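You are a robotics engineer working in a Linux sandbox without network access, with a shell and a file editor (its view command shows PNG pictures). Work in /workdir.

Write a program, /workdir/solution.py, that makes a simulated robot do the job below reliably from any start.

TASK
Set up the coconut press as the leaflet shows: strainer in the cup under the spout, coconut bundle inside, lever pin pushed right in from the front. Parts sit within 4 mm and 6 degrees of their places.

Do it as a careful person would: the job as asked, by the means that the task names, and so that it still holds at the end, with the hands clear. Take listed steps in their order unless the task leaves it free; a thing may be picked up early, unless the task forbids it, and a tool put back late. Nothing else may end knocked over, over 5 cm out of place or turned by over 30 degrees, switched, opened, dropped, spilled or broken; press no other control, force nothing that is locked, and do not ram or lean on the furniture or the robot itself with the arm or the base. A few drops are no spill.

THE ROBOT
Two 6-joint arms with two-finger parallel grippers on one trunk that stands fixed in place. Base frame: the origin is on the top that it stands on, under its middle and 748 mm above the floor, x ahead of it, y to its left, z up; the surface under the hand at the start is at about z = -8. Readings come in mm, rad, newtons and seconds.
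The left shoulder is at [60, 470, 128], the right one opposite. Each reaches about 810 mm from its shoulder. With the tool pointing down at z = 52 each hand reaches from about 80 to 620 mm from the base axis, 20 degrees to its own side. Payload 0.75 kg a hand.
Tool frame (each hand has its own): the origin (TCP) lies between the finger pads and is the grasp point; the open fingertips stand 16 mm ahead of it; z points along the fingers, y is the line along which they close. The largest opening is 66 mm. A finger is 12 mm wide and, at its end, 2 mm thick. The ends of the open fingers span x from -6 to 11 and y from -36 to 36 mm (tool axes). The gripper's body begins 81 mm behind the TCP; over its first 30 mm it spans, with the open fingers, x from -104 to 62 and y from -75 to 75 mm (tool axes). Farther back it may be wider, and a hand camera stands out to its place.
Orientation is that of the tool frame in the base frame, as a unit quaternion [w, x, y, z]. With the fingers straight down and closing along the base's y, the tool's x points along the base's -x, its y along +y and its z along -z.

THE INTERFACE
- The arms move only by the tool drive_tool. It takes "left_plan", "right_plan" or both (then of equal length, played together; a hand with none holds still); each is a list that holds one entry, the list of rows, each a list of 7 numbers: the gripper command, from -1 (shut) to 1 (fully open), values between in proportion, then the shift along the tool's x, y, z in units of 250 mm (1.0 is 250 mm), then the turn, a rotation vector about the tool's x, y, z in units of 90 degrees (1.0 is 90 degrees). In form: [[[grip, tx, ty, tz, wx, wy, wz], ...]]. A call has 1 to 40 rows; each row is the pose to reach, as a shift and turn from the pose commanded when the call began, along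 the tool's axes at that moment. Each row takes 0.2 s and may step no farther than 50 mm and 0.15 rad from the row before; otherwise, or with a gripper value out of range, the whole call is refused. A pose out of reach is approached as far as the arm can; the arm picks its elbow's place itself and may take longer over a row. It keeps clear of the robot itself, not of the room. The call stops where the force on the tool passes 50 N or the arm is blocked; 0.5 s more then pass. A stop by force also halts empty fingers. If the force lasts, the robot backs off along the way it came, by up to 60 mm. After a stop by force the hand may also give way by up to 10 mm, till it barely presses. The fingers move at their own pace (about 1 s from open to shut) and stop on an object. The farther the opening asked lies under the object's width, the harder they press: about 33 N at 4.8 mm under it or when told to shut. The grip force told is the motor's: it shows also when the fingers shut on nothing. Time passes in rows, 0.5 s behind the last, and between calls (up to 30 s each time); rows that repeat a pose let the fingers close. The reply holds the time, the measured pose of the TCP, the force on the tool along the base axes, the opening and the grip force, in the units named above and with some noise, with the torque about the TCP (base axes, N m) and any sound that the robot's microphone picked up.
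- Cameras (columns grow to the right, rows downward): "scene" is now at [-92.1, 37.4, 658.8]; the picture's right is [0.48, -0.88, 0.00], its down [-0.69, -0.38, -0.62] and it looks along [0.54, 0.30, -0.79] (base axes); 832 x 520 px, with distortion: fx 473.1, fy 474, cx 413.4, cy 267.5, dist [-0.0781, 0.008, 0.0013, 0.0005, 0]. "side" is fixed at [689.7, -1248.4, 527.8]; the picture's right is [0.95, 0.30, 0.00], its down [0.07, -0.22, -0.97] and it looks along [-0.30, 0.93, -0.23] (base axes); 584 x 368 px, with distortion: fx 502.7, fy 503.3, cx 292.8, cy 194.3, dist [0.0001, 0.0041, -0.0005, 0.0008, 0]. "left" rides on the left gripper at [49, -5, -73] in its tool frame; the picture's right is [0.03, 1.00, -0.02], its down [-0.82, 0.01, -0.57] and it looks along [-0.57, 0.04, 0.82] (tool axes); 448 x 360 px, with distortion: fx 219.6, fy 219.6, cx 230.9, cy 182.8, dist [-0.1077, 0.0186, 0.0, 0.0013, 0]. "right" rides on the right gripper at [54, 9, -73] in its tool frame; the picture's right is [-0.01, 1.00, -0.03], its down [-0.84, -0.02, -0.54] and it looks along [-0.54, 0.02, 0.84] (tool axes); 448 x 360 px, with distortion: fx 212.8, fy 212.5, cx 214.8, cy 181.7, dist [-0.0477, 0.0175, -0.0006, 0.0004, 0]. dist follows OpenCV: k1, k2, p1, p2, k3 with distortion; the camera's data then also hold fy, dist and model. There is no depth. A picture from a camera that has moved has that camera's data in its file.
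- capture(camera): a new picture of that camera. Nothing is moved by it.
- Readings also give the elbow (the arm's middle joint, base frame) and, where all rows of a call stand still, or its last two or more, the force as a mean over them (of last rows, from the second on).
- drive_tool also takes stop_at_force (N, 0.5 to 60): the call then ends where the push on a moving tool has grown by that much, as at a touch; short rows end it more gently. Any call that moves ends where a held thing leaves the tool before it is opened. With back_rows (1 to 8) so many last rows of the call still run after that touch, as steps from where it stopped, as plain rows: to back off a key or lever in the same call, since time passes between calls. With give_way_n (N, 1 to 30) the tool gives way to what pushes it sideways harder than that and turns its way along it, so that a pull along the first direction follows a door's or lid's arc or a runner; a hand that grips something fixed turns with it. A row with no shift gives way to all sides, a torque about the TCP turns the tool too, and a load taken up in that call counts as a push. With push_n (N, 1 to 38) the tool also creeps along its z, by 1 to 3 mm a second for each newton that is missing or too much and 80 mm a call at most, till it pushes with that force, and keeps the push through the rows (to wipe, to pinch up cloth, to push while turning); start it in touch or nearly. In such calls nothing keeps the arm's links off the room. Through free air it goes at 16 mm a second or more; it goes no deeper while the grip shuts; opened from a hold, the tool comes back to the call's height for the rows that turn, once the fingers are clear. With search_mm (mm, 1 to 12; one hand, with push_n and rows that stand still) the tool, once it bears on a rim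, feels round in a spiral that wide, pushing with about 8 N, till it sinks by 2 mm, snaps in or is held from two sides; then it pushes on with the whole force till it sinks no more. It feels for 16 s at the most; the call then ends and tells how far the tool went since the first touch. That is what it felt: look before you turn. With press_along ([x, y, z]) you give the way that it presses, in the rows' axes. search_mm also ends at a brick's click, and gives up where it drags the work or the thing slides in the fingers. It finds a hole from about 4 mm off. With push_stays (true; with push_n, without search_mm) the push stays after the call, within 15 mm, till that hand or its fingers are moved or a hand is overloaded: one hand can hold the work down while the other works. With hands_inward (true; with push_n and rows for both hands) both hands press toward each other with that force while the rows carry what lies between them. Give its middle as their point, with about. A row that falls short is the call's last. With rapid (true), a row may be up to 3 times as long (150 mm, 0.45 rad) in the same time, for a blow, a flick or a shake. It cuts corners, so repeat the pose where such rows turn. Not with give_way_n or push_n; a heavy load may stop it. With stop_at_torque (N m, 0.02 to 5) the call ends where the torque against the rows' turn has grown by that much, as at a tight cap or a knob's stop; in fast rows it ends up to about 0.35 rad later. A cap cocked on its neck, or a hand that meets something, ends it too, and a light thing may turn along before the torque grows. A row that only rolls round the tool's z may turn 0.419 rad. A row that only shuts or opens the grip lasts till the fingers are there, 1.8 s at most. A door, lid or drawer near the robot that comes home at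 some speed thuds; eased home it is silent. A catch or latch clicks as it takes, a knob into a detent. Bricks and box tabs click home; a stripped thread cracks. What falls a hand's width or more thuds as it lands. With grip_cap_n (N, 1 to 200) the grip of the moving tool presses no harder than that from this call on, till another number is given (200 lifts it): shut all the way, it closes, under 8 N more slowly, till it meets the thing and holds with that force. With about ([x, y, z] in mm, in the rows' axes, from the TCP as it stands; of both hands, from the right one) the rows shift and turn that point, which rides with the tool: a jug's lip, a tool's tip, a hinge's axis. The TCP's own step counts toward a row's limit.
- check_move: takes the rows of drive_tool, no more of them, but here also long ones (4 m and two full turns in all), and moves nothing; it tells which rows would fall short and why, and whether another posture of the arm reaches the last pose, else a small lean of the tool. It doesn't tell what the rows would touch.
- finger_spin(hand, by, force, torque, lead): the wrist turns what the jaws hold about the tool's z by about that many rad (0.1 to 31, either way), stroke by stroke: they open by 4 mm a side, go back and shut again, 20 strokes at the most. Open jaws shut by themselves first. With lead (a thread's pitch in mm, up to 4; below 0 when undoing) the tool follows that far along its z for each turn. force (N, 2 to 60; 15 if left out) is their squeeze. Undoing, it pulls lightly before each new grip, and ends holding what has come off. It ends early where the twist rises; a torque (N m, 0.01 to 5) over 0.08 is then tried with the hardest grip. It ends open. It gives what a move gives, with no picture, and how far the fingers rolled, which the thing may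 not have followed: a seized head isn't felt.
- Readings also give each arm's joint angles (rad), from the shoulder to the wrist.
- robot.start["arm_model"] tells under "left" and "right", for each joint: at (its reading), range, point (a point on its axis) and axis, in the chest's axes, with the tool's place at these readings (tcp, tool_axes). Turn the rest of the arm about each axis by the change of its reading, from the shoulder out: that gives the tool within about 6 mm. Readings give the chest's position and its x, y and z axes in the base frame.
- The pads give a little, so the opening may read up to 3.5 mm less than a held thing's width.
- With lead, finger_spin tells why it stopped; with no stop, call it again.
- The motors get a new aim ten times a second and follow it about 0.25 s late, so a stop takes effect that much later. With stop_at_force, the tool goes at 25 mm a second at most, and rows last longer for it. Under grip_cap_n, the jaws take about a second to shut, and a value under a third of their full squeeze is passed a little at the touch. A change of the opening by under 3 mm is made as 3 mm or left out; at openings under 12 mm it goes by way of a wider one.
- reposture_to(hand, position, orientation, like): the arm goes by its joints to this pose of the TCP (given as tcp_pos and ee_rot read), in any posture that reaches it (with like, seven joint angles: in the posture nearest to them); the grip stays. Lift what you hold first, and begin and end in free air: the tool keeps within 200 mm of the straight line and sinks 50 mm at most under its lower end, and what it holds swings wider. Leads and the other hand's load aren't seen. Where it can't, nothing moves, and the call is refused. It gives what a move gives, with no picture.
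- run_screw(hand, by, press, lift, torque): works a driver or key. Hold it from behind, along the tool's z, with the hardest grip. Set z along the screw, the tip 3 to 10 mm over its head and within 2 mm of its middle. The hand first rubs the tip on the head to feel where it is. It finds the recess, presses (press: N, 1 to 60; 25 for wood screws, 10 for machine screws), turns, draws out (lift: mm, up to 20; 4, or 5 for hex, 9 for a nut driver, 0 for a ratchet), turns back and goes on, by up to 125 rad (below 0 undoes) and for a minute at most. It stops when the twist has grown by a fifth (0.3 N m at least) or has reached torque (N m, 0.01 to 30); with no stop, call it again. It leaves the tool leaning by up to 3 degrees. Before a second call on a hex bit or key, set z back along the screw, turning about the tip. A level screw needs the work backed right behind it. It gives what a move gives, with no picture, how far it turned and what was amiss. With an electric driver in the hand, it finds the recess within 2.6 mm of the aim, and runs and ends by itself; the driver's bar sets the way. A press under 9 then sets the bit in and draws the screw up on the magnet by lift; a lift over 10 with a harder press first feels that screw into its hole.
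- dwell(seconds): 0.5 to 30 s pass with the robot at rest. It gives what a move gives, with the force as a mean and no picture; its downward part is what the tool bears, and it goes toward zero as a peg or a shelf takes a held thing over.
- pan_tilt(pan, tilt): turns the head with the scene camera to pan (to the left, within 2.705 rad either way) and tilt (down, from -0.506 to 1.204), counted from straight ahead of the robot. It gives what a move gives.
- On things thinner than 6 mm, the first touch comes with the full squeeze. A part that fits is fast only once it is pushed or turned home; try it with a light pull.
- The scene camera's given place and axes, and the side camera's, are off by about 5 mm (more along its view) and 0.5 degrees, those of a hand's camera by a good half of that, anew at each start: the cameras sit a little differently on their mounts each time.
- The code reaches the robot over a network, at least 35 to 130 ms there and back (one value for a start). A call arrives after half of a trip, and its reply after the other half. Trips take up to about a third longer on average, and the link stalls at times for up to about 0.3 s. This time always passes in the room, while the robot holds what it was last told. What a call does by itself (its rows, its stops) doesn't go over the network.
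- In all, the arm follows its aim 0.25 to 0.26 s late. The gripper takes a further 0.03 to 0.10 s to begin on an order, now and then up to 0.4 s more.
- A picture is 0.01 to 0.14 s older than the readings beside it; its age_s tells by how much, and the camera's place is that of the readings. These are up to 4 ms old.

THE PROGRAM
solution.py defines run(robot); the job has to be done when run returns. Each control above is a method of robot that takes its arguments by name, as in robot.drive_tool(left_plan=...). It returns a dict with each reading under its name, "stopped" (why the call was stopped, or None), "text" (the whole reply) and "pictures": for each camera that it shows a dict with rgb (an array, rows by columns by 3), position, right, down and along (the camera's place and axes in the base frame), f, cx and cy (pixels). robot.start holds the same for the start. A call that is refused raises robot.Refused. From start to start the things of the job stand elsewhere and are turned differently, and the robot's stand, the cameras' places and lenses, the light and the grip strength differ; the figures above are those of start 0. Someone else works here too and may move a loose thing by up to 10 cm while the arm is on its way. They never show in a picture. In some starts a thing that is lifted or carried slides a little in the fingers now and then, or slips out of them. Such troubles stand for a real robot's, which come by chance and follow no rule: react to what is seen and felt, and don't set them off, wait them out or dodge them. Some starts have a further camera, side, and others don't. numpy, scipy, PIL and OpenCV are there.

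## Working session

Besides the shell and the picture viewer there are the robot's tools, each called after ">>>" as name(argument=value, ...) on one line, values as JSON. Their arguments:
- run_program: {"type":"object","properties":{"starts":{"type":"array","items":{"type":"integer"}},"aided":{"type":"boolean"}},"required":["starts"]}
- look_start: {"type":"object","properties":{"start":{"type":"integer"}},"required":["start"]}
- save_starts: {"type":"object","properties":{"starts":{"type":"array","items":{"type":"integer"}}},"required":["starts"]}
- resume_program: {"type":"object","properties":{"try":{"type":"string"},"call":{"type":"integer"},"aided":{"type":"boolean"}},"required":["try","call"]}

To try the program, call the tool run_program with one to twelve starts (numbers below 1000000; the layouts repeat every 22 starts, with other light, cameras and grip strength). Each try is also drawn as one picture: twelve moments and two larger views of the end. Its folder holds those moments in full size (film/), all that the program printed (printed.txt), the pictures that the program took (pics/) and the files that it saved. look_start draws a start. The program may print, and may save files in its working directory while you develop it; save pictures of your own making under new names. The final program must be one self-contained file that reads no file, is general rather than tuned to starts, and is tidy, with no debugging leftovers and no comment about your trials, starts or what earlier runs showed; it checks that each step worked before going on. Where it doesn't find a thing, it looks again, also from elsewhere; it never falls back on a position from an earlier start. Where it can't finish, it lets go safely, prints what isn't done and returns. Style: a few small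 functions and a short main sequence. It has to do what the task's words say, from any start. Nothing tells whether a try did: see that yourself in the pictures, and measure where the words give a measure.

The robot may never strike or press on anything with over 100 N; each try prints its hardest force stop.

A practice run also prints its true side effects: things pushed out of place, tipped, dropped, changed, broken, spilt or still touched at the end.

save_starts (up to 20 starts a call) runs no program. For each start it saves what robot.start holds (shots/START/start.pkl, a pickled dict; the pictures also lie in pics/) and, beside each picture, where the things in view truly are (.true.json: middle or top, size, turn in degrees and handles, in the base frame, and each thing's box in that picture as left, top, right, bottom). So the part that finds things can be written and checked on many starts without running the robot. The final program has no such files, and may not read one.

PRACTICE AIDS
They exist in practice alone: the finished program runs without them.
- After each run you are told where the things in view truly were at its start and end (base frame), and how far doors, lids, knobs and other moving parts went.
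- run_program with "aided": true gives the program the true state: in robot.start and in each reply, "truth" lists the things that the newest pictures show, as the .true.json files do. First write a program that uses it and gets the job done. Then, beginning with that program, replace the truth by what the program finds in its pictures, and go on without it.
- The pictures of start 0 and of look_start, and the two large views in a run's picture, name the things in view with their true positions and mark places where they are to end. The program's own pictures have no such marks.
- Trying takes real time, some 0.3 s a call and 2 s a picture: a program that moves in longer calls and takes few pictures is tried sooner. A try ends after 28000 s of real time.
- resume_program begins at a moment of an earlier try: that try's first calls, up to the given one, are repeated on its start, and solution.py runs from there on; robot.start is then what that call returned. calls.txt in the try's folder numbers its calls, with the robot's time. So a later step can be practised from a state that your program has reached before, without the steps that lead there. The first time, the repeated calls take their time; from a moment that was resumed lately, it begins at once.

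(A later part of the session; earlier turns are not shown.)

```bash
cd /workdir && wc -l src/*.py dev/*.py && ls runs | tail -12
```

```text
   160 src/a_geometry.py
    72 src/b_things.py
    63 src/c_arm.py
   185 src/d_views.py
    62 src/e_fit.py
   163 src/f_find.py
   136 src/g_hand.py
   121 src/h_plan.py
   209 src/i_bench.py
   165 src/j_task.py
   230 src/k_job.py
    20 dev/design.py
    68 dev/dims.py
     6 dev/ed.py
    35 dev/errfit.py
    10 dev/f1.py
    29 dev/fing.py
    22 dev/fr.py
    20 dev/g1.py
     7 dev/g2.py
    10 dev/g3.py
    13 dev/g4.py
    84 dev/hook.py
    67 dev/load.py
    16 dev/m1.py
    20 dev/m2.py
    17 dev/m3.py
    16 dev/m4.py
    56 dev/measure.py
    24 dev/servo_sim.py
    73 dev/sfm.py
    19 dev/sm.py
     9 dev/t.py
     7 dev/t1.py
    16 dev/t2.py
     8 dev/t3.py
    25 dev/tri.py
     9 dev/truth.py
     9 dev/vf.py
    14 dev/x1.py
    10 dev/x2.py
    48 dev/x3.py
    22 dev/x4.py
    16 dev/x5.py
    41 dev/xlib.py
  2432 total
020_start3
021_start3
022_start3
023_start114
023_start115
023_start116
023_start117
023_start118
023_start119
023_start120
023_start121
023_start122
```

```bash
cd /workdir && cat src/a_*.py src/b_*.py src/c_*.py
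```

```text
import functools
import itertools
from typing import NamedTuple

import cv2
import numpy as np
from scipy import ndimage, sparse
from scipy.sparse.csgraph import connected_components
from scipy.spatial import ConvexHull
from scipy.spatial.transform import Rotation

inv, norm = np.linalg.inv, np.linalg.norm
RANDOM = np.random.default_rng(0)
UP = np.array([0, 0, 1.0])


# ---------------------------------------------------------------- poses and solids (mm, degrees)

def shift(x=0.0, y=0.0, z=0.0):
    pose = np.eye(4)
    pose[:3, 3] = x, y, z
    return pose


def turn(x=0.0, y=0.0, z=0.0):
    """The rotation by a rotation vector."""
    pose = np.eye(4)
    pose[:3, :3] = cv2.Rodrigues(np.radians([x, y, z], dtype=float))[0]
    return pose


def turn_of(pose):
    return Rotation.from_matrix(pose[:3, :3]).as_rotvec(degrees=True)


def nudged(pose, step):
    """The pose shifted by step[:3] and turned by step[3:6], along its own axes."""
    return pose @ shift(*step[:3]) @ turn(*step[3:6])


def step_between(start, end):
    relative = inv(start) @ end
    return np.r_[relative[:3, 3], turn_of(relative)]


def carry(pose, points):
    return np.asarray(points, float) @ pose[:3, :3].T + pose[:3, 3]


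def unit(vectors):
    return vectors / (norm(vectors, axis=-1, keepdims=True) + 1e-12)


def heading(vector):
    return np.degrees(np.arctan2(vector[1], vector[0]))


def tilt_of(pose):
    return np.degrees(np.arccos(np.clip(pose[2, 2], -1, 1)))


class Lathe:
    """A solid of revolution about the z axis of `at`; its (r, z) outline runs anticlockwise."""

    def __init__(self, outline, at=np.eye(4)):
        self.at, self.back = at, inv(at)
        self.corners = np.array(outline, float)
        self.sides = np.roll(self.corners, -1, 0) - self.corners
        self.normals = unit(self.sides[:, ::-1] * [1, -1])
        (_, self.low), (self.radius, self.high) = self.corners.min(0), self.corners.max(0)
        self.bore = min(r for r, z in outline if z == self.high)
        self.floor = max([z for r, z in outline if r < self.bore], default=-np.inf)
        angles = np.radians(np.arange(0, 360, 15))
        self.hull = carry(at, [(r * np.cos(a), r * np.sin(a), z) for r, z in outline for a in angles])

    def distance(self, points):
        """Signed distance to the enclosing cylinder, less the bore that is open at its top."""
        p = carry(self.back, points)
        r, z = np.hypot(p[..., 0], p[..., 1]), p[..., 2]
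        out, over = r - self.radius, np.maximum(z - self.high, self.low - z)
        whole = np.where((out > 0) & (over > 0), np.hypot(out, over), np.maximum(out, over))
        return np.maximum(whole, np.minimum(self.bore - r, z - self.floor))

    def hides(self, points, eye):
        p = carry(self.back, points)[:, None]
        ray = carry(self.back, eye) - p
        (r, z), (dr, dz) = self.corners.T, self.sides.T + [[0], [1e-3]]
        base, slope = r * dz + (p[..., 2] - z) * dr, ray[..., 2] * dr
        a = dz ** 2 * (ray[..., :2] ** 2).sum(-1) - slope ** 2 + 1e-12
        b = dz ** 2 * (ray * p)[..., :2].sum(-1) - base * slope
        square = b * b - a * (dz ** 2 * (p[..., :2] ** 2).sum(-1) - base ** 2)
        t = (np.sqrt(np.abs(square)) * [[[1]], [[-1]]] - b) / a
        hit = p + t[..., None] * ray
        along = (np.hypot(hit[..., 0], hit[..., 1]) - r) * dr + (hit[..., 2] - z) * dz
        on_side = (along > 0) & (along < dr ** 2 + dz ** 2) & ((base + slope * t) * dz > 0)
        return ((square >= 0) & (t > 0) & (t < 1) & on_side).any((0, 2))

    def edges(self, eye, pitch):
        """Rims and silhouettes: points, tangents and outward directions."""
        eye = carry(self.back, eye)
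        rows = []
        before = np.roll(self.normals, 1, 0)
        for (r, z), side, normal, last in zip(self.corners, self.sides, self.normals, before):
            if r > 0:
                angles = np.linspace(0, 2 * np.pi, max(12, int(2 * np.pi * r / pitch)), endpoint=False)
                sight = np.c_[eye[0] * np.cos(angles) + eye[1] * np.sin(angles) - r, eye[2] - z + 0 * angles]
                shown = (normal @ last < 0.85) | ((sight @ normal) * (sight @ last) < 0)
                rows += [(a, r, z, 0, 0, 1, *unit(normal + last)) for a in angles[shown]]
            facing = (normal[0] * r + normal[1] * (z - eye[2])) / (normal[0] * norm(eye[:2]) + 1e-9)
            if normal[0] > 0 and abs(facing) < 1:
                count = int(norm(side) / pitch + 0.5)
                for sign, k in itertools.product((1, -1), range(count)):
                    angle = np.arctan2(eye[1], eye[0]) + sign * np.arccos(facing)
                    rows.append((angle, *((r, z) + side * (k + 0.5) / count), *unit(side), 0, *normal))
        a, r, z, t_r, t_z, t_round, n_r, n_z = np.reshape(rows, (-1, 8)).T
        c, s = np.cos(a), np.sin(a)
        tangents = np.c_[t_r * c - t_round * s, t_r * s + t_round * c, t_z]
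        axes = self.at[:3, :3].T
        return carry(self.at, np.c_[r * c, r * s, z]), tangents @ axes, np.c_[n_r * c, n_r * s, n_z] @ axes


class Block:
    """The convex hull of some corners."""

    def __init__(self, corners):
        self.hull = np.array(corners, float)
        shell = ConvexHull(self.hull)
        normals = shell.equations[:, :3]
        self.planes = np.unique(shell.equations.round(6), axis=0)
        self.creases = [(*self.hull[np.delete(shell.simplices[i], k)], unit(normals[i] + normals[j]))
                        for i, row in enumerate(shell.neighbors) for k, j in enumerate(row)
                        if i < j and normals[i] @ normals[j] < 0.85]

    def heights(self, points):
        return points @ self.planes[:, :3].T + self.planes[:, 3]

    def distance(self, points):
        return self.heights(points).max(-1)

    def hides(self, points, eye):
        near = self.heights(points)
        drop = near - self.heights(eye) + 1e-12
        enter = np.where(drop > 0, near / drop, 0).max(1)
        leave = np.where(drop < 0, near / drop, 1).min(1)
        return enter < leave

    def edges(self, eye, pitch):
        rows = []
        for a, b, outward in self.creases:
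            count = int(norm(b - a) / pitch)
            rows += [(a + (b - a) * (k + 0.5) / count, unit(b - a), outward) for k in range(count)]
        return np.reshape(rows, (-1, 3, 3)).transpose(1, 0, 2)


def box(xs, ys, zs):
    return Block(list(itertools.product(xs, ys, zs)))


def rod(radius, low, high, at=np.eye(4)):
    return Lathe([(0, low), (radius, low), (radius, high), (0, high)], at)


# ---------------------------------------------------------------- the press and its parts, at nominal size

def marking(radius, at):
    return Lathe([(0, 0), (radius, 0), (0, 0.05)], at)


def hexagon(radius, xs):
    return Block([(x, radius * np.cos(a), radius * np.sin(a)) for x in xs for a in np.radians(range(0, 360, 60))])


SHAPES = {
    "press": [box((-145, 140), (-59.7, 59.7), (0, 21.5)), box((82.3, 132.2), (-11.7, 11.7), (21.5, 174)),
              Lathe([(28.1, 22), (31.3, 22), (31.3, 28.2), (28.1, 28.2)], shift(-98.3)),
              Lathe([(0, 22), (41, 22), (35.7, 28), (35.7, 70), (53.1, 84.3), (53.1, 99.2), (48.9, 99.2), (48.9, 92), (0, 92)]),
              box((105, 132.2), (-11.7, 11.7), (174, 204)), box((121.2, 132.2), (-11.7, 11.7), (204, 226)),
              *[box((82.3, 132.2), (11.7 * k, 17.7 * k), (133.7, 232.8)) for k in (1, -1)],
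              *[marking(4.5, shift(100.3, 17.8 * k, 218) @ turn(x=-90 * k)) for k in (1, -1)],
              *[marking(4.3, shift(x, y, 22.2)) for x in (-132.7, 127.7) for y in (-48, 48)]],
    "cup": [Lathe([(0, 0), (26.2, 0), (29.85, 48), (27.5, 48), (23.6, 3.7), (0, 3.7)])],
    "strainer": [Lathe([(0, 0), (23.6, 0), (26, 12), (29.85, 12), (29.85, 24), (26.9, 24), (20, 2), (0, 2)])],
    "pan": [Lathe([(0, 0), (46.15, 0), (46.15, 22), (43.5, 22), (43.5, 4), (0, 4)]), rod(4, 4, 10.5),
            box((-88, -45), (-8, 8), (0, 4)), *[box((-88, -45), (7.5 * k, 9.7 * k), (0, 13)) for k in (1, -1)]],
    "disc": [Lathe([(4.7, 0), (28.75, 1), (28.75, 11), (4.7, 11.5)])],
    "sleeve": [Lathe([(30.3, 0), (32.7, 0.3), (32.7, 74.6), (30.3, 74.6)])],
    "bundle": [Lathe([(0, 0), (17, 0), (22.7, 1.5), (25.3, 3.8), (26.8, 7), (27.6, 14), (27, 24), (25.6, 31.5), (24, 34.6),
                      (21.5, 36.7), (14, 38.8), (0, 39.5)]), marking(6.1, shift(z=40.3)), marking(8.1, shift(z=40.2))],
    "plunger": [Lathe([(0, 0), (28.6, 0.7), (28.6, 19.6), (0, 19.6)]), rod(15.8, 19.6, 54.8)],
    "lever": [box((60, 210), (-11, 11), (-13.8, 13.8)), rod(8.6, -75, 60, turn(y=90)),
              *[marking(4.6, shift(190, 11 * k) @ turn(x=-90 * k)) for k in (1, -1)]],
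    "pin": [hexagon(11, (-11.3, 13)), Lathe([(0, 13), (3.3, 13), (3.3, 54), (2, 58), (0, 58)], turn(y=90))],
    "bottle": [Lathe([(0, 0), (30, 0), (30, 135), (24, 158), (13, 176), (13, 180), (15, 180), (15, 202), (0, 202)])],
}
OVERHEAD = np.array([300.0, 200, 20000])


class Thing:
    """Some solids at a pose and a size."""

    def __init__(self, solids, pose=np.eye(4), size=1.0):
        self.solids, self.pose, self.size = solids, pose, size
        self.frame = pose @ np.diag([size, size, size, 1])
        self.back = inv(self.frame)
        self.hull = carry(self.frame, np.vstack([solid.hull for solid in solids]))

    @property
    def place(self):
        return self.pose[:3, 3]

    def wires(self):
        """Close points along all of its edges."""
        eye = carry(self.back, OVERHEAD)
        return np.vstack([self.hull, *[carry(self.frame, solid.edges(eye, 5)[0]) for solid in self.solids]])

    def at(self, pose, growth=0.0):
        return Thing(self.solids, pose, self.size * (1 + growth))

    def distance(self, points):
        local = carry(self.back, points)
        return self.size * np.min([solid.distance(local) for solid in self.solids], 0)

    def hides(self, points, eye):
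        return ~unhidden(carry(self.back, points), carry(self.back, eye), self.solids)

    def edges(self, eye, pitch):
        """The edges that the thing doesn't hide itself."""
        eye = carry(self.back, eye)
        points, tangents, outward = np.concatenate([solid.edges(eye, pitch) for solid in self.solids], 1)
        seen = unhidden(points + 0.3 * outward, eye, self.solids)
        return carry(self.frame, points[seen]), *np.array([tangents[seen], outward[seen]]) @ self.pose[:3, :3].T


# ---------------------------------------------------------------- the arms' kinematics

SHOULDERS = {"left": np.array([60.0, 470, 128]), "right": np.array([60.0, -470, 128])}
UPPER_ARM, FOREARM, WRIST_TO_TCP, CRANK = 305.94, 300.0, 200.0, 11.31
JOINT_RANGE = np.array([[-170, -98, 36, -100, 18, -164], [170, 66, 172, 100, 121, 164]])
JOINT_SIGNS = {"left": np.array([-1, 1, 1, -1, 1, -1]), "right": np.ones(6)}


def pointing(yaw, pitch=0.0, roll=0.0):
    """Fingers down, the camera facing along `yaw`; with `pitch` the fingertips lean that way too."""
    return turn(z=yaw) @ turn(x=roll) @ turn(y=180 - pitch)


def links(side, joints):
    """The frames of the upper arm, the forearm and the tool, each with z along it."""
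    waist, shoulder, elbow, roll, pitch, spin = joints
    upper = shift(*SHOULDERS[side]) @ turn(z=waist) @ turn(y=shoulder + CRANK)
    fore = upper @ shift(z=UPPER_ARM) @ turn(y=elbow - CRANK)
    return upper, fore, fore @ shift(z=FOREARM) @ turn(z=roll) @ turn(y=pitch) @ turn(z=spin) @ shift(z=WRIST_TO_TCP)


def joints_for(side, tool):
    """The joint angles for a tool pose; the arm is stretched straight if that is too far."""
    wrist = tool[:3, 3] - WRIST_TO_TCP * tool[:3, 2] - SHOULDERS[side]
    bend = np.arccos(np.clip((wrist @ wrist - UPPER_ARM ** 2 - FOREARM ** 2) / (2 * UPPER_ARM * FOREARM), -1, 1))
    lean = heading([wrist[2], norm(wrist[:2])]) - heading([UPPER_ARM + FOREARM * np.cos(bend), FOREARM * np.sin(bend)])
    waist, bend = heading(wrist), np.degrees(bend)
    m = (turn(z=waist) @ turn(y=lean + bend)).T @ tool
    return np.array([waist, lean - CRANK, bend + CRANK, heading(m[:, 2]), tilt_of(m), heading([-m[2, 0], m[2, 1]])])


def sag(joints):
    """How far the joints give under the arm's weight."""
    upper, fore = np.sin(np.radians([joints[1] + CRANK, joints[1] + joints[2]]))
    return np.array([0, 0.7 * upper + 0.55 * fore, 0.3 * fore, 0, 0, 0])


def play(joints):
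    """How far the joints trail their aim for friction."""
    return np.array([0.12, 0.1 + 0.6 * abs(sag(joints)[1]), 0.38, 0.15, 0.15, 0.12])


def finger(sections):
    return Block([(x, y, z) for z, xs, ys in sections for x in xs for y in ys])


FINGERTIP = finger([(16, (-1.5, 8.4), (0, 1)), (-14, (-11.8, 14.1), (2.8, 15.7))])
FINGER = finger([(16.5, (-3, 10), (-0.5, 2.5)), (-47, (-31, 32), (5, 28)), (-62, (-31, 32), (6, 30))])
PAD = np.array([3.5, 0, 11])
PALM = [box((-33, 33), (-75, 75), (-103, -64)), box((-27, 27), (-24, 24), (-140, -103)),
        box((-104, -52), (-23, 23), (-150, -96)), box((-60, -27), (-12, 12), (-145, -110)),
        box((33, 68), (-18, 18), (-95, -66))]
ARM = [(0, 40, 0, UPPER_ARM), (1, 25, 0, 150), (1, 48, 150, FOREARM + 10), (2, 42, -WRIST_TO_TCP, -150)]


def fingers(tool, width, shape=FINGER):
    return [Block(carry(tool, (shape.hull + [0, width / 2, 0]) * [1, sign, 1])) for sign in (1, -1)]


def arm_solids(frames):
    return [Thing(PALM, frames[2])] + [rod(*measures, frames[k]) for k, *measures in ARM]
```

```bash
cd /workdir && cat src/d_*.py src/e_*.py src/f_*.py
```

```text
# ---------------------------------------------------------------- pictures

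class View:
    """One picture, with the pose that the robot tells for it and the calibrated pose."""

    def __init__(self, camera, picture, joints):
        self.camera, self.joints = camera, joints
        self.rgb = np.asarray(picture["rgb"])
        self.image = cv2.GaussianBlur(self.rgb.astype(np.float32), (0, 0), 0.6)
        self.focal = np.array([picture["f"], picture.get("fy", picture["f"])])
        self.centre = np.array([picture["cx"], picture["cy"]])
        self.distortion = np.array(picture.get("dist", np.zeros(5)), float)
        self.told = shift(*picture["position"])
        self.told[:3, :3] = Rotation.from_matrix(np.c_[picture["right"], picture["down"], picture["along"]]).as_matrix()
        self.pose = self.told
        self.robot_solids = []

    @property
    def eye(self):
        return self.pose[:3, 3]

    def project(self, points):
        """Pixels of points, and whether they lie within the picture."""
        local = (points - self.eye) @ self.pose[:3, :3]
        depth = np.maximum(local[..., 2], 1)
        x, y = np.clip(local[..., 0] / depth, -2, 2), np.clip(local[..., 1] / depth, -2, 2)
        k1, k2, p1, p2, k3 = self.distortion
        rr = x * x + y * y
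        gain = 1 + rr * (k1 + rr * (k2 + rr * k3)) + 2 * (p1 * y + p2 * x)
        pixels = np.stack([x * gain + p2 * rr, y * gain + p1 * rr], -1) * self.focal + self.centre
        framed = ((pixels > 2) & (pixels < np.array(self.rgb.shape[1::-1]) - 3)).all(-1)
        return pixels, framed & (depth > 1) & (rr < 2.5)

    def sees(self, points, others=()):
        seen = self.project(points)[1]
        seen[seen] = unhidden(points[seen], self.eye, [*self.robot_solids, *others])
        return seen

    def sample(self, pixels, method=cv2.INTER_CUBIC):
        return cv2.remap(self.image, pixels.astype(np.float32), None, method, borderMode=cv2.BORDER_REPLICATE)

    def features(self):
        """SIFT features off the robot: their rays in the camera's axes, and their descriptors."""
        sift = cv2.SIFT_create(1500, contrastThreshold=0.008, enable_precise_upscale=True)
        keys, descriptors = sift.detectAndCompute(cv2.cvtColor(self.rgb, cv2.COLOR_RGB2GRAY), None)
        if not keys:
            return np.zeros((0, 3)), np.zeros((0, 128), np.float32)
        flat = (np.array([[key.pt] for key in keys]) - self.centre) / self.focal
        flat = cv2.undistortPointsIter(flat, np.eye(3), self.distortion, None, None, (3, 30, 1e-6))
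        rays = np.c_[flat[:, 0], np.ones(len(keys))]
        far = carry(self.pose, rays * (700 if self.camera == "scene" else 120))
        keep = self.sees(far)
        return rays[keep], np.sqrt(descriptors / descriptors.sum(1, keepdims=True))[keep]


def unhidden(points, eye, solids):
    free = np.ones(len(points), bool)
    rays = unit(points - eye)
    for solid in solids:
        middle = solid.hull.mean(0)
        near = free & (norm(np.cross(middle - eye, rays), axis=1) < norm(solid.hull - middle, axis=1).max())
        if near.any():
            free[near] = ~solid.hides(points[near], eye)
    return free


class Calibration:
    """The errors of the camera mounts, joints and arm bases, by bundle adjustment over some pictures."""

    FIRST = {"left": 0, "right": 15, "scene": 30}
    SPREAD = np.r_[np.tile(np.r_[[3] * 3, [0.3] * 3, 1.5, 1, 1, [3] * 3, 5, 5, 2], 2), 6, 6, 8, [0.5] * 12, 1000]

    def __init__(self):
        self.values, self.mounts = np.zeros(len(self.SPREAD)), {}
        self.views, self.features, self.pairs, self.points = [], [], [], np.zeros((0, 3))

    @property
    def table(self):
        return self.values[-1]

    def errors(self, camera, change=0.0):
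        """Those of the mount, the joints and the base."""
        return np.split(self.values[self.FIRST[camera]:][:15] + change, [6, 12])

    def correct(self, view, change=0.0):
        mount, offsets, base = self.errors(view.camera, change)
        if view.joints is None:
            return nudged(view.told, mount)
        told = self.mounts.setdefault(view.camera, inv(links(view.camera, view.joints)[2]) @ view.told)
        return shift(*base) @ links(view.camera, view.joints + offsets)[2] @ nudged(told, mount)

    def add(self, view):
        """Matches a picture's features with those of the earlier pictures."""
        rays, descriptors = view.features()
        firsts = np.cumsum([0] + [len(r) for r, _ in self.features])
        for other, (other_rays, other_descriptors), first in zip(self.views, self.features, firsts):
            if min(len(rays), len(other_rays)) < 20 or norm(view.eye - other.eye) < 15:
                continue
            unlike = 1 - descriptors @ other_descriptors.T
            best, two = unlike.argmin(1), np.partition(unlike, 1, axis=1)
            planes = np.cross(unit(rays) @ view.pose[:3, :3].T, unit(other_rays[best]) @ other.pose[:3, :3].T)
            mine = np.flatnonzero((two[:, 0] < 0.6 * two[:, 1]) & (unlike.argmin(0)[best] == np.arange(len(best)))
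                                  & (abs(planes @ unit(view.eye - other.eye)) < 0.25))
            if len(mine) >= 12:
                agree = cv2.findEssentialMat(rays[mine, :2], other_rays[best[mine], :2], np.eye(3), threshold=0.005)[1]
                if agree is not None and agree.sum() >= 12:
                    mine = mine[agree.ravel() > 0]
                    self.pairs += list(zip(firsts[-1] + mine, first + best[mine]))
        self.views.append(view)
        self.features.append((rays, descriptors))

    def tracks(self):
        """For each sighting of a feature seen thrice: its view, its point and its ray."""
        rays = np.vstack([r for r, _ in self.features])
        views = np.repeat(np.arange(len(self.views)), [len(r) for r, _ in self.features])
        graph = sparse.coo_matrix((np.ones(len(self.pairs)), tuple(np.transpose(self.pairs))), (len(rays),) * 2)
        labels = connected_components(graph, directed=False)[1]
        sightings = np.bincount(labels)
        distinct = np.bincount(np.unique(np.c_[labels, views], axis=0)[:, 0])
        keep = ((sightings >= 3) & (sightings == distinct))[labels]
        return views[keep], np.unique(labels[keep], return_inverse=True)[1], rays[keep]

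    def solve(self, tolerances):
        """One Gauss-Newton step for each tolerance (pixels); returns the median error."""
        which, point, rays = self.tracks()
        per_point = sparse.csr_matrix((np.ones(len(point)), (point, np.arange(len(point)))))
        focal = np.array([view.focal[0] for view in self.views])[which]

        def total(blocks):
            return (per_point @ blocks.reshape(len(point), -1)).reshape(-1, *blocks.shape[1:])

        weight = np.ones(len(point))
        for tolerance in tolerances:
            poses = np.array([view.pose for view in self.views])[which]
            axes, eyes = poses[:, :3, :3], poses[:, :3, 3]
            lines = axes @ unit(rays)[..., None]
            across = (np.eye(3) - lines * lines.mT) * weight[:, None, None]
            across += 1e-7 * np.eye(3) * weight[:, None, None]
            points = np.linalg.solve(total(across), total(across @ eyes[..., None]))[..., 0]
            local = ((points[point] - eyes)[:, None] @ axes)[:, 0]
            depth = np.maximum(local[:, 2], 30)
            error = (local[:, :2] / depth[:, None] - rays[:, :2]) * focal[:, None]
            trust = (local[:, 2] > 60) / (1 + (norm(error, axis=1) / tolerance) ** 2) / tolerance ** 2 + 1e-9
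            weight = trust * (focal / depth) ** 2
            lens = (np.eye(2, 3) - rays[:, :2, None] * [0, 0, 1]) * np.sqrt(weight)[:, None, None]
            by_values = np.concatenate([-lens, np.cross(lens, local[:, None])], 2) @ self.slopes()[which]
            by_point = lens @ axes.mT
            error = (error * np.sqrt(trust)[:, None])[..., None]
            self.step(points, by_values, error, total(by_point.mT @ by_point), total(by_point.mT @ by_values),
                      total(by_point.mT @ error), tolerance)
        miss = norm(error[..., 0], axis=1) / np.sqrt(trust)
        sure = np.linalg.eigvalsh(total(by_point.mT @ by_point))[:, 0] > 0.03
        self.points = points[sure & (per_point @ (miss > 1.2) == 0)]
        return np.median(miss)

    def slopes(self):
        """How each view's pose changes with the values (mm and radians, in its own axes)."""
        slopes = np.zeros((len(self.views), 6, len(self.values)))
        for slope, view in zip(slopes, self.views):
            for k, change in enumerate(np.eye(15) * 0.01, self.FIRST[view.camera]):
                slope[:, k] = step_between(view.pose, self.correct(view, change)) * 100
        slopes[:, 3:] *= np.pi / 180
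        return slopes

    def step(self, points, by_values, error, point_point, point_values, point_error, tolerance):
        """Eliminates the points from the normal equations; those near the table's top are held level."""
        heights = points[abs(points[:, 2] + 5) < 30, 2]
        if tolerance >= 1 and len(heights):
            self.values[-1] = np.median(heights)
        above = points[:, 2] - self.table
        level = (tolerance <= 1) * (abs(above) < 4) / (1 + above ** 2)
        point_point[:, 2, 2] += level
        point_values[:, 2, -1] -= level
        point_error[:, 2, 0] += level * above
        flat = by_values.reshape(-1, len(self.values))
        matrix = flat.T @ flat + np.diag(self.SPREAD ** -2.0)
        vector = flat.T @ error.ravel() + self.values / self.SPREAD ** 2
        matrix[-1, -1] += level.sum()
        vector[-1] -= level @ above
        share = point_values.mT @ inv(point_point + 1e-7 * np.eye(3))
        self.values -= np.linalg.solve(matrix - (share @ point_values).sum(0), vector - (share @ point_error).sum(0)[:, 0])
        for view in self.views:
            view.pose = self.correct(view)


# ---------------------------------------------------------------- fitting a thing's edges to pictures

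OFFSETS = np.arange(-160, 161) * 0.25


def edge_evidence(view, thing, others, pivot, reach):
    """For each visible edge point: where the picture has edges across it, and how it moves with the pose."""
    pitch = norm(thing.hull.mean(0) - view.eye) / view.focal[0] * 3
    points, tangents, _ = thing.edges(view.eye, max(pitch, min(np.ptp(thing.hull, axis=0).max(), reach) / 60))
    seen = view.sees(points, others) & (norm(points - pivot[:3, 3], axis=1) < reach)
    if seen.sum() < 5:
        return np.zeros((0, len(OFFSETS)), np.float32), np.zeros((0, 7))
    points, tangents = points[seen], tangents[seen]
    pixels = view.project(points)[0]
    along = unit(view.project(points + 0.1 * tangents)[0] - pixels)
    across = along[:, ::-1] * [1, -1]
    by_shift = np.stack([((view.project(points + 0.1 * axis)[0] - pixels) * across).sum(1) * 10 for axis in pivot[:3, :3].T], 1)
    arms = carry(inv(pivot), points)
    slopes = np.c_[by_shift, np.radians(np.cross(arms, by_shift)), (arms * by_shift).sum(1)]
    line = pixels[:, None] + OFFSETS[:, None] * across[:, None]
    before, middle, after = (view.sample(line + k * along[:, None]) for k in (-1.2, 0, 1.2))
    rise = norm(ndimage.correlate1d(before + middle + after, [-1, -1, 0, 0, 0, 1, 1], 1), axis=2) / 7.5
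    clean = np.maximum(rise - 0.5 * norm(after - before, axis=2) - 1, 0)
    return (rise == ndimage.maximum_filter1d(rise, 7, 1)) * clean / (clean + 4), slopes


def fit(thing, views, spread, others=(), pivot=None, reach=np.inf):
    """The thing moved onto its edges, and the share of them that the pictures confirm.

    `spread` tells how far it may be off: along and about the axes of `pivot`, and in relative size.
    Only the edges within `reach` of the pivot count.
    """
    spread = np.r_[spread, np.zeros(7 - len(spread))] + 1e-9
    pivot = thing.pose if pivot is None else pivot
    total, width, support = np.zeros(7), spread, 0.0
    for _ in range(3):
        peaks, slopes = map(np.vstack, zip(*[edge_evidence(view, thing, others, pivot, reach) for view in views]))
        if len(peaks) < 12:
            return thing, 0.0
        step, rows = np.zeros(7), np.arange(len(peaks), dtype=np.float32)
        trials = RANDOM.normal(size=(500, 7)) * width
        for _ in range(7):
            blur = np.clip(0.4 * (trials @ slopes[::5].T).std(0).mean(), 0.6, 2.5)
            ridge = cv2.GaussianBlur(peaks, (0, 1), 4 * blur) * 10 * blur
            columns = ((trials @ slopes.T - OFFSETS[0]) * 4).astype(np.float32)
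            shares = cv2.remap(np.minimum(ridge, 1).astype(np.float32), columns, rows + 0 * columns, cv2.INTER_LINEAR).mean(1)
            best = np.argsort(0.004 * (((total + trials) / spread) ** 2).sum(1) - shares)[:25]
            step, support = trials[best[:10]].mean(0), shares[best[0]]
            mixes = RANDOM.normal(size=(225, 25)) / 4.5
            trials = np.vstack([trials[best], step + mixes @ (trials[best] - step)])
        moved = nudged(pivot, step)
        thing, pivot = thing.at(moved @ inv(pivot) @ thing.pose, step[6]), moved
        total, width = total + step, width * 0.4
    return thing, support


def track(thing, views, spread, others, pivot=None):
    """A fit near the expected pose, unless the pictures clearly show the thing farther off."""
    near, far = (fit(thing, views, np.multiply(spread, factor), others, pivot) for factor in (1, 3))
    return far if far[1] > near[1] + 0.05 else near


# ---------------------------------------------------------------- finding things

# Log red/green, log blue/green and log green, less those of the table; the radius and height of that patch.
TINTS = {"press": (0.3, -0.05, -0.55, 30, 92), "cup": (-0.06, 0.15, -0.04, 24, 44), "strainer": (-0.53, -0.08, -0.2, 24, 22),
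         "pan": (-0.08, 0.22, 0.1, 35, 15), "disc": (0.14, -0.5, 0.1, 22, 12), "sleeve": (-0.03, 0.07, -0.9, 24, 75),
         "bundle": (-0.04, 0.18, 0.36, 19, 32), "plunger": (0.15, -0.3, -0.35, 15, 20), "lever": (0.65, 0, -0.42, 5, 0),
         "pin": (0.15, -0.85, -0.23, 7, 0), "bottle": (0.3, 0.8, -0.9, 10, 191)}
CELL, LAYER, LAYERS, GRAIN = 2.0, 5.0, 56, np.float32(0.018)


def tint_of(rgb):
    return np.log(np.maximum(rgb, 0) + 8) @ np.array([[1, 0, 0], [-1, -1, 1], [0, 1, 0]], np.float32)


class Relief:
    """How high some things stand over the cells of an area of the table."""

    def __init__(self, things, table, area):
        self.table, self.corner, self.counts = table, area[0], 5 * ((area[1] - area[0]) / CELL // 5).astype(int)
        self.cells = np.arange(self.counts.prod())
        self.places = np.c_[np.transpose(np.unravel_index(self.cells, self.counts)) * CELL + self.corner, table + 0 * self.cells]
        self.heights = np.zeros(len(self.cells), np.float32)
        for thing in things:
            self.add(thing)

    def add(self, thing):
        for piece in (Thing([solid], thing.pose, thing.size) for solid in thing.solids):
            low, high = piece.hull.min(0), piece.hull.max(0)
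            under = np.flatnonzero(((self.places > low - 1) & (self.places < high + 1))[:, :2].all(1))
            for height in np.linspace(low[2], high[2], 16) - self.table:
                covered = under[piece.distance(self.places[under] + height * UP) < 0.7]
                self.heights[covered] = np.maximum(self.heights[covered], height)

    def steps(self, offsets):
        return np.round(offsets[..., :2] / CELL).astype(int) @ [self.counts[1], 1]

    def under(self, points):
        return self.heights.take(self.steps(points[:, :2] - self.corner), mode="clip")

    def rests(self, cells, points):
        """How high the origin of some points is, over each cell, when they are let down onto the relief."""
        return np.max([self.heights.take(cells + self.steps(point), mode="clip") - np.float32(point[2]) for point in points], 0)


class Sweep:
    """Pictures laid onto level layers over the table: what lies in such a layer agrees between them."""

    def __init__(self, views, table_tints, relief):
        self.views, self.table_tints, self.relief, self.laid = views, table_tints, relief, set()
        self.edges, self.tints = (np.zeros((LAYERS, len(relief.cells), depth), np.int8) for depth in (6, 3))

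    def lay(self, layer):
        """The mean tint, and the mean edge direction (at twice its angle) times the powers of the rays' slant."""
        counts, edges, tints, seen_by = self.relief.counts, 0, 0, np.float32(0.01)
        grid = self.relief.places.reshape(*counts, 3)[2::5, 2::5] + layer * LAYER * UP
        for view in self.views:
            rays = view.eye - grid
            maps = view.project(grid)[0], rays[..., :2] / np.maximum(rays[..., 2:], 1), view.sees(grid.reshape(-1, 3))
            pixels, slant, seen = (cv2.resize(np.float32(m).reshape(*grid.shape[:2], -1), counts[::-1]) for m in maps)
            laid, slant = view.sample(pixels, cv2.INTER_LINEAR), slant[..., 0] - 1j * slant[..., 1]
            seen = (seen > 0.9) & (abs(slant) < 2.5)
            edge = ((cv2.Sobel(laid, -1, 0, 1) + 1j * cv2.Sobel(laid, -1, 1, 0)) ** 2) @ np.ones(3, np.float32)
            edge *= seen / (abs(edge) + 2500)
            edges, seen_by = edges + np.dstack([edge, edge * slant, edge * slant ** 2]), seen_by + seen[..., None]
            tints = tints + seen[..., None] * (tint_of(laid) - self.table_tints[view.camera])
        for field, mean in ((self.edges, np.complex64(edges / (seen_by + 0.7)).view(np.float32)), (self.tints, tints / seen_by)):
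            field[layer] = np.clip(np.round(mean / GRAIN), -127, 127).reshape(field.shape[1:])
        self.laid.add(layer)

    def read(self, field, cells, heights):
        layers = np.clip(np.round(heights / LAYER), 0, LAYERS - 1).astype(int)
        for layer in set(range(layers.min(), layers.max() + 1)) - self.laid:
            self.lay(layer)
        return field.reshape(-1, field.shape[2]).take(cells + layers * field.shape[1], 0, mode="clip") * GRAIN

    def agreement(self, cells, heights, points, tangents):
        """How well some edges match, with their origin at these heights over the cells."""
        total, chosen = np.zeros(len(cells)), RANDOM.permutation(len(points))[:60]
        for point, (x, y, z) in zip(points[chosen], tangents[chosen]):
            powers = np.complex64([(x - 1j * y) ** 2, -2 * z * (x - 1j * y), z ** 2]).conj().view(np.float32)
            total -= np.einsum("ij,j", self.read(self.edges, cells + self.relief.steps(point), heights + point[2]), powers)
        return total / max(len(chosen), 1)

    def likeness(self, name, height):
        """For each cell, how nearly the tint at this height is that of the thing."""
        *tint, radius, _ = TINTS[name]
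        tints = self.read(self.tints, self.relief.cells, np.array(height)).reshape(*self.relief.counts, 3)
        return 0.3 / (1 + (((cv2.blur(tints, (radius, radius)).reshape(-1, 3) - tint) / [0.2, 0.45, 0.45]) ** 2).sum(1))

    def standing(self, name, size):
        """Guesses at where a thing stands upright on the bare table."""
        thing = Thing(SHAPES[name], size=size)
        thing = thing.at(shift(z=-thing.hull[:, 2].min()))
        points, tangents, _ = thing.edges(OVERHEAD, 4)
        level = abs(tangents[:, 2]) < 0.3
        rings = level & (abs((points * tangents).sum(1)) < 0.01) & (name not in ("lever", "pin"))
        cells = self.relief.cells[self.relief.heights < 5]
        likeness = self.likeness(name, carry(thing.frame, TINTS[name][-1] * UP)[2])[cells]
        roundness = self.agreement(cells, 0, points[rings], tangents[rings])
        best = np.argsort(-likeness - roundness)[:3000]
        cells, likeness, scores, yaws = cells[best], likeness[best], roundness[best], np.zeros(len(best))
        points, tangents = points[level & ~rings], tangents[level & ~rings]
        if len(points) > 10:
            yaws = np.arange(0, 360, 250 / norm(points[:, :2], axis=1).max())
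            turned = np.array([self.agreement(cells, 0, *carry(turn(z=yaw), [points, tangents])) for yaw in yaws])
            scores, yaws = (scores + turned.max(0)) / (1 + rings.any()), yaws[turned.argmax(0)]
        places = self.relief.places[cells]
        return [Guess(thing.at(shift(*places[k]) @ turn(z=yaws[k]) @ thing.pose), scores[k], likeness[k])
                for k in peaks(scores + likeness, places, 4)]

    def tumbled(self, name, size, yaw):
        """Guesses at where a thing has come to lie, any way up and on anything."""
        heights = np.arange(10, LAYER * LAYERS, 10)
        above = heights[:, None] - self.relief.heights
        likeness = np.max([self.likeness(name, height) for height in heights] * ((above > -10) & (above < 80)), 0)
        cells = self.relief.cells[np.add(*np.unravel_index(self.relief.cells, self.relief.counts)) % 2 == 0]
        cells = cells[np.argsort(-likeness[cells])[:400 if TINTS[name][3] < 10 else 4000]]
        guesses = []
        for stance in stances(name, yaw):
            thing = Thing(SHAPES[name], stance @ shift(z=-0.6 * TINTS[name][-1]), size)
            rests = self.relief.rests(cells, thing.wires[::len(thing.wires) // 120 + 1])
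            scores = self.agreement(cells, rests, *thing.edges(OVERHEAD, 5)[:2])
            for k in peaks(scores + likeness[cells], self.relief.places[cells], 2):
                place = self.relief.places[cells[k]] + rests[k] * UP
                guesses.append(Guess(thing.at(shift(*place) @ thing.pose), scores[k], likeness[cells[k]]))
        marks = np.array([carry(guess.thing.pose, 30 * np.eye(3)).ravel() for guess in guesses])
        return [guesses[k] for k in peaks(np.array([guess.merit for guess in guesses]), marks, 8)]


class Guess(NamedTuple):
    thing: Thing
    support: float
    likeness: float

    @property
    def merit(self):
        return self.support + self.likeness


def peaks(scores, places, count):
    """Which are the best scores that lie apart from each other."""
    for _ in range(count):
        yield scores.argmax()
        scores = np.where(norm(places - places[scores.argmax()], axis=1) < 25, -1, scores)


def stances(name, yaw):
    """The ways that a part may be turned after a fall."""
    def leans(tilts):
        return [turn(z=way) @ turn(y=tilt) @ turn(z=-way) for tilt in tilts
                for way in np.linspace(0, 360, 1 + int(36 * np.sin(np.radians(tilt))), endpoint=False)]

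    if name == "lever":
        yaws, tilts = range(-30, 31, 3), [turn(y=k * (2.5 + 0.7 * abs(k))) @ turn(x=roll) for k in range(-7, 8) for roll in (0, 90)]
    elif name == "pin":
        yaws, tilts = range(0, 360, 10), [turn(y=pitch) for pitch in (0, 10, -10, 22, -22, 36, -36, -90)]
    elif name == "pan":
        yaws, tilts = range(-45, 46, 15), leans((0, 10, 20, 30, 40, 50, 180))
    else:
        yaws, tilts = [0], leans(range(0, 91 if name in ("disc", "sleeve") else 181, 10))
    return [turn(z=yaw + change) @ tilt for change in yaws for tilt in tilts]
```

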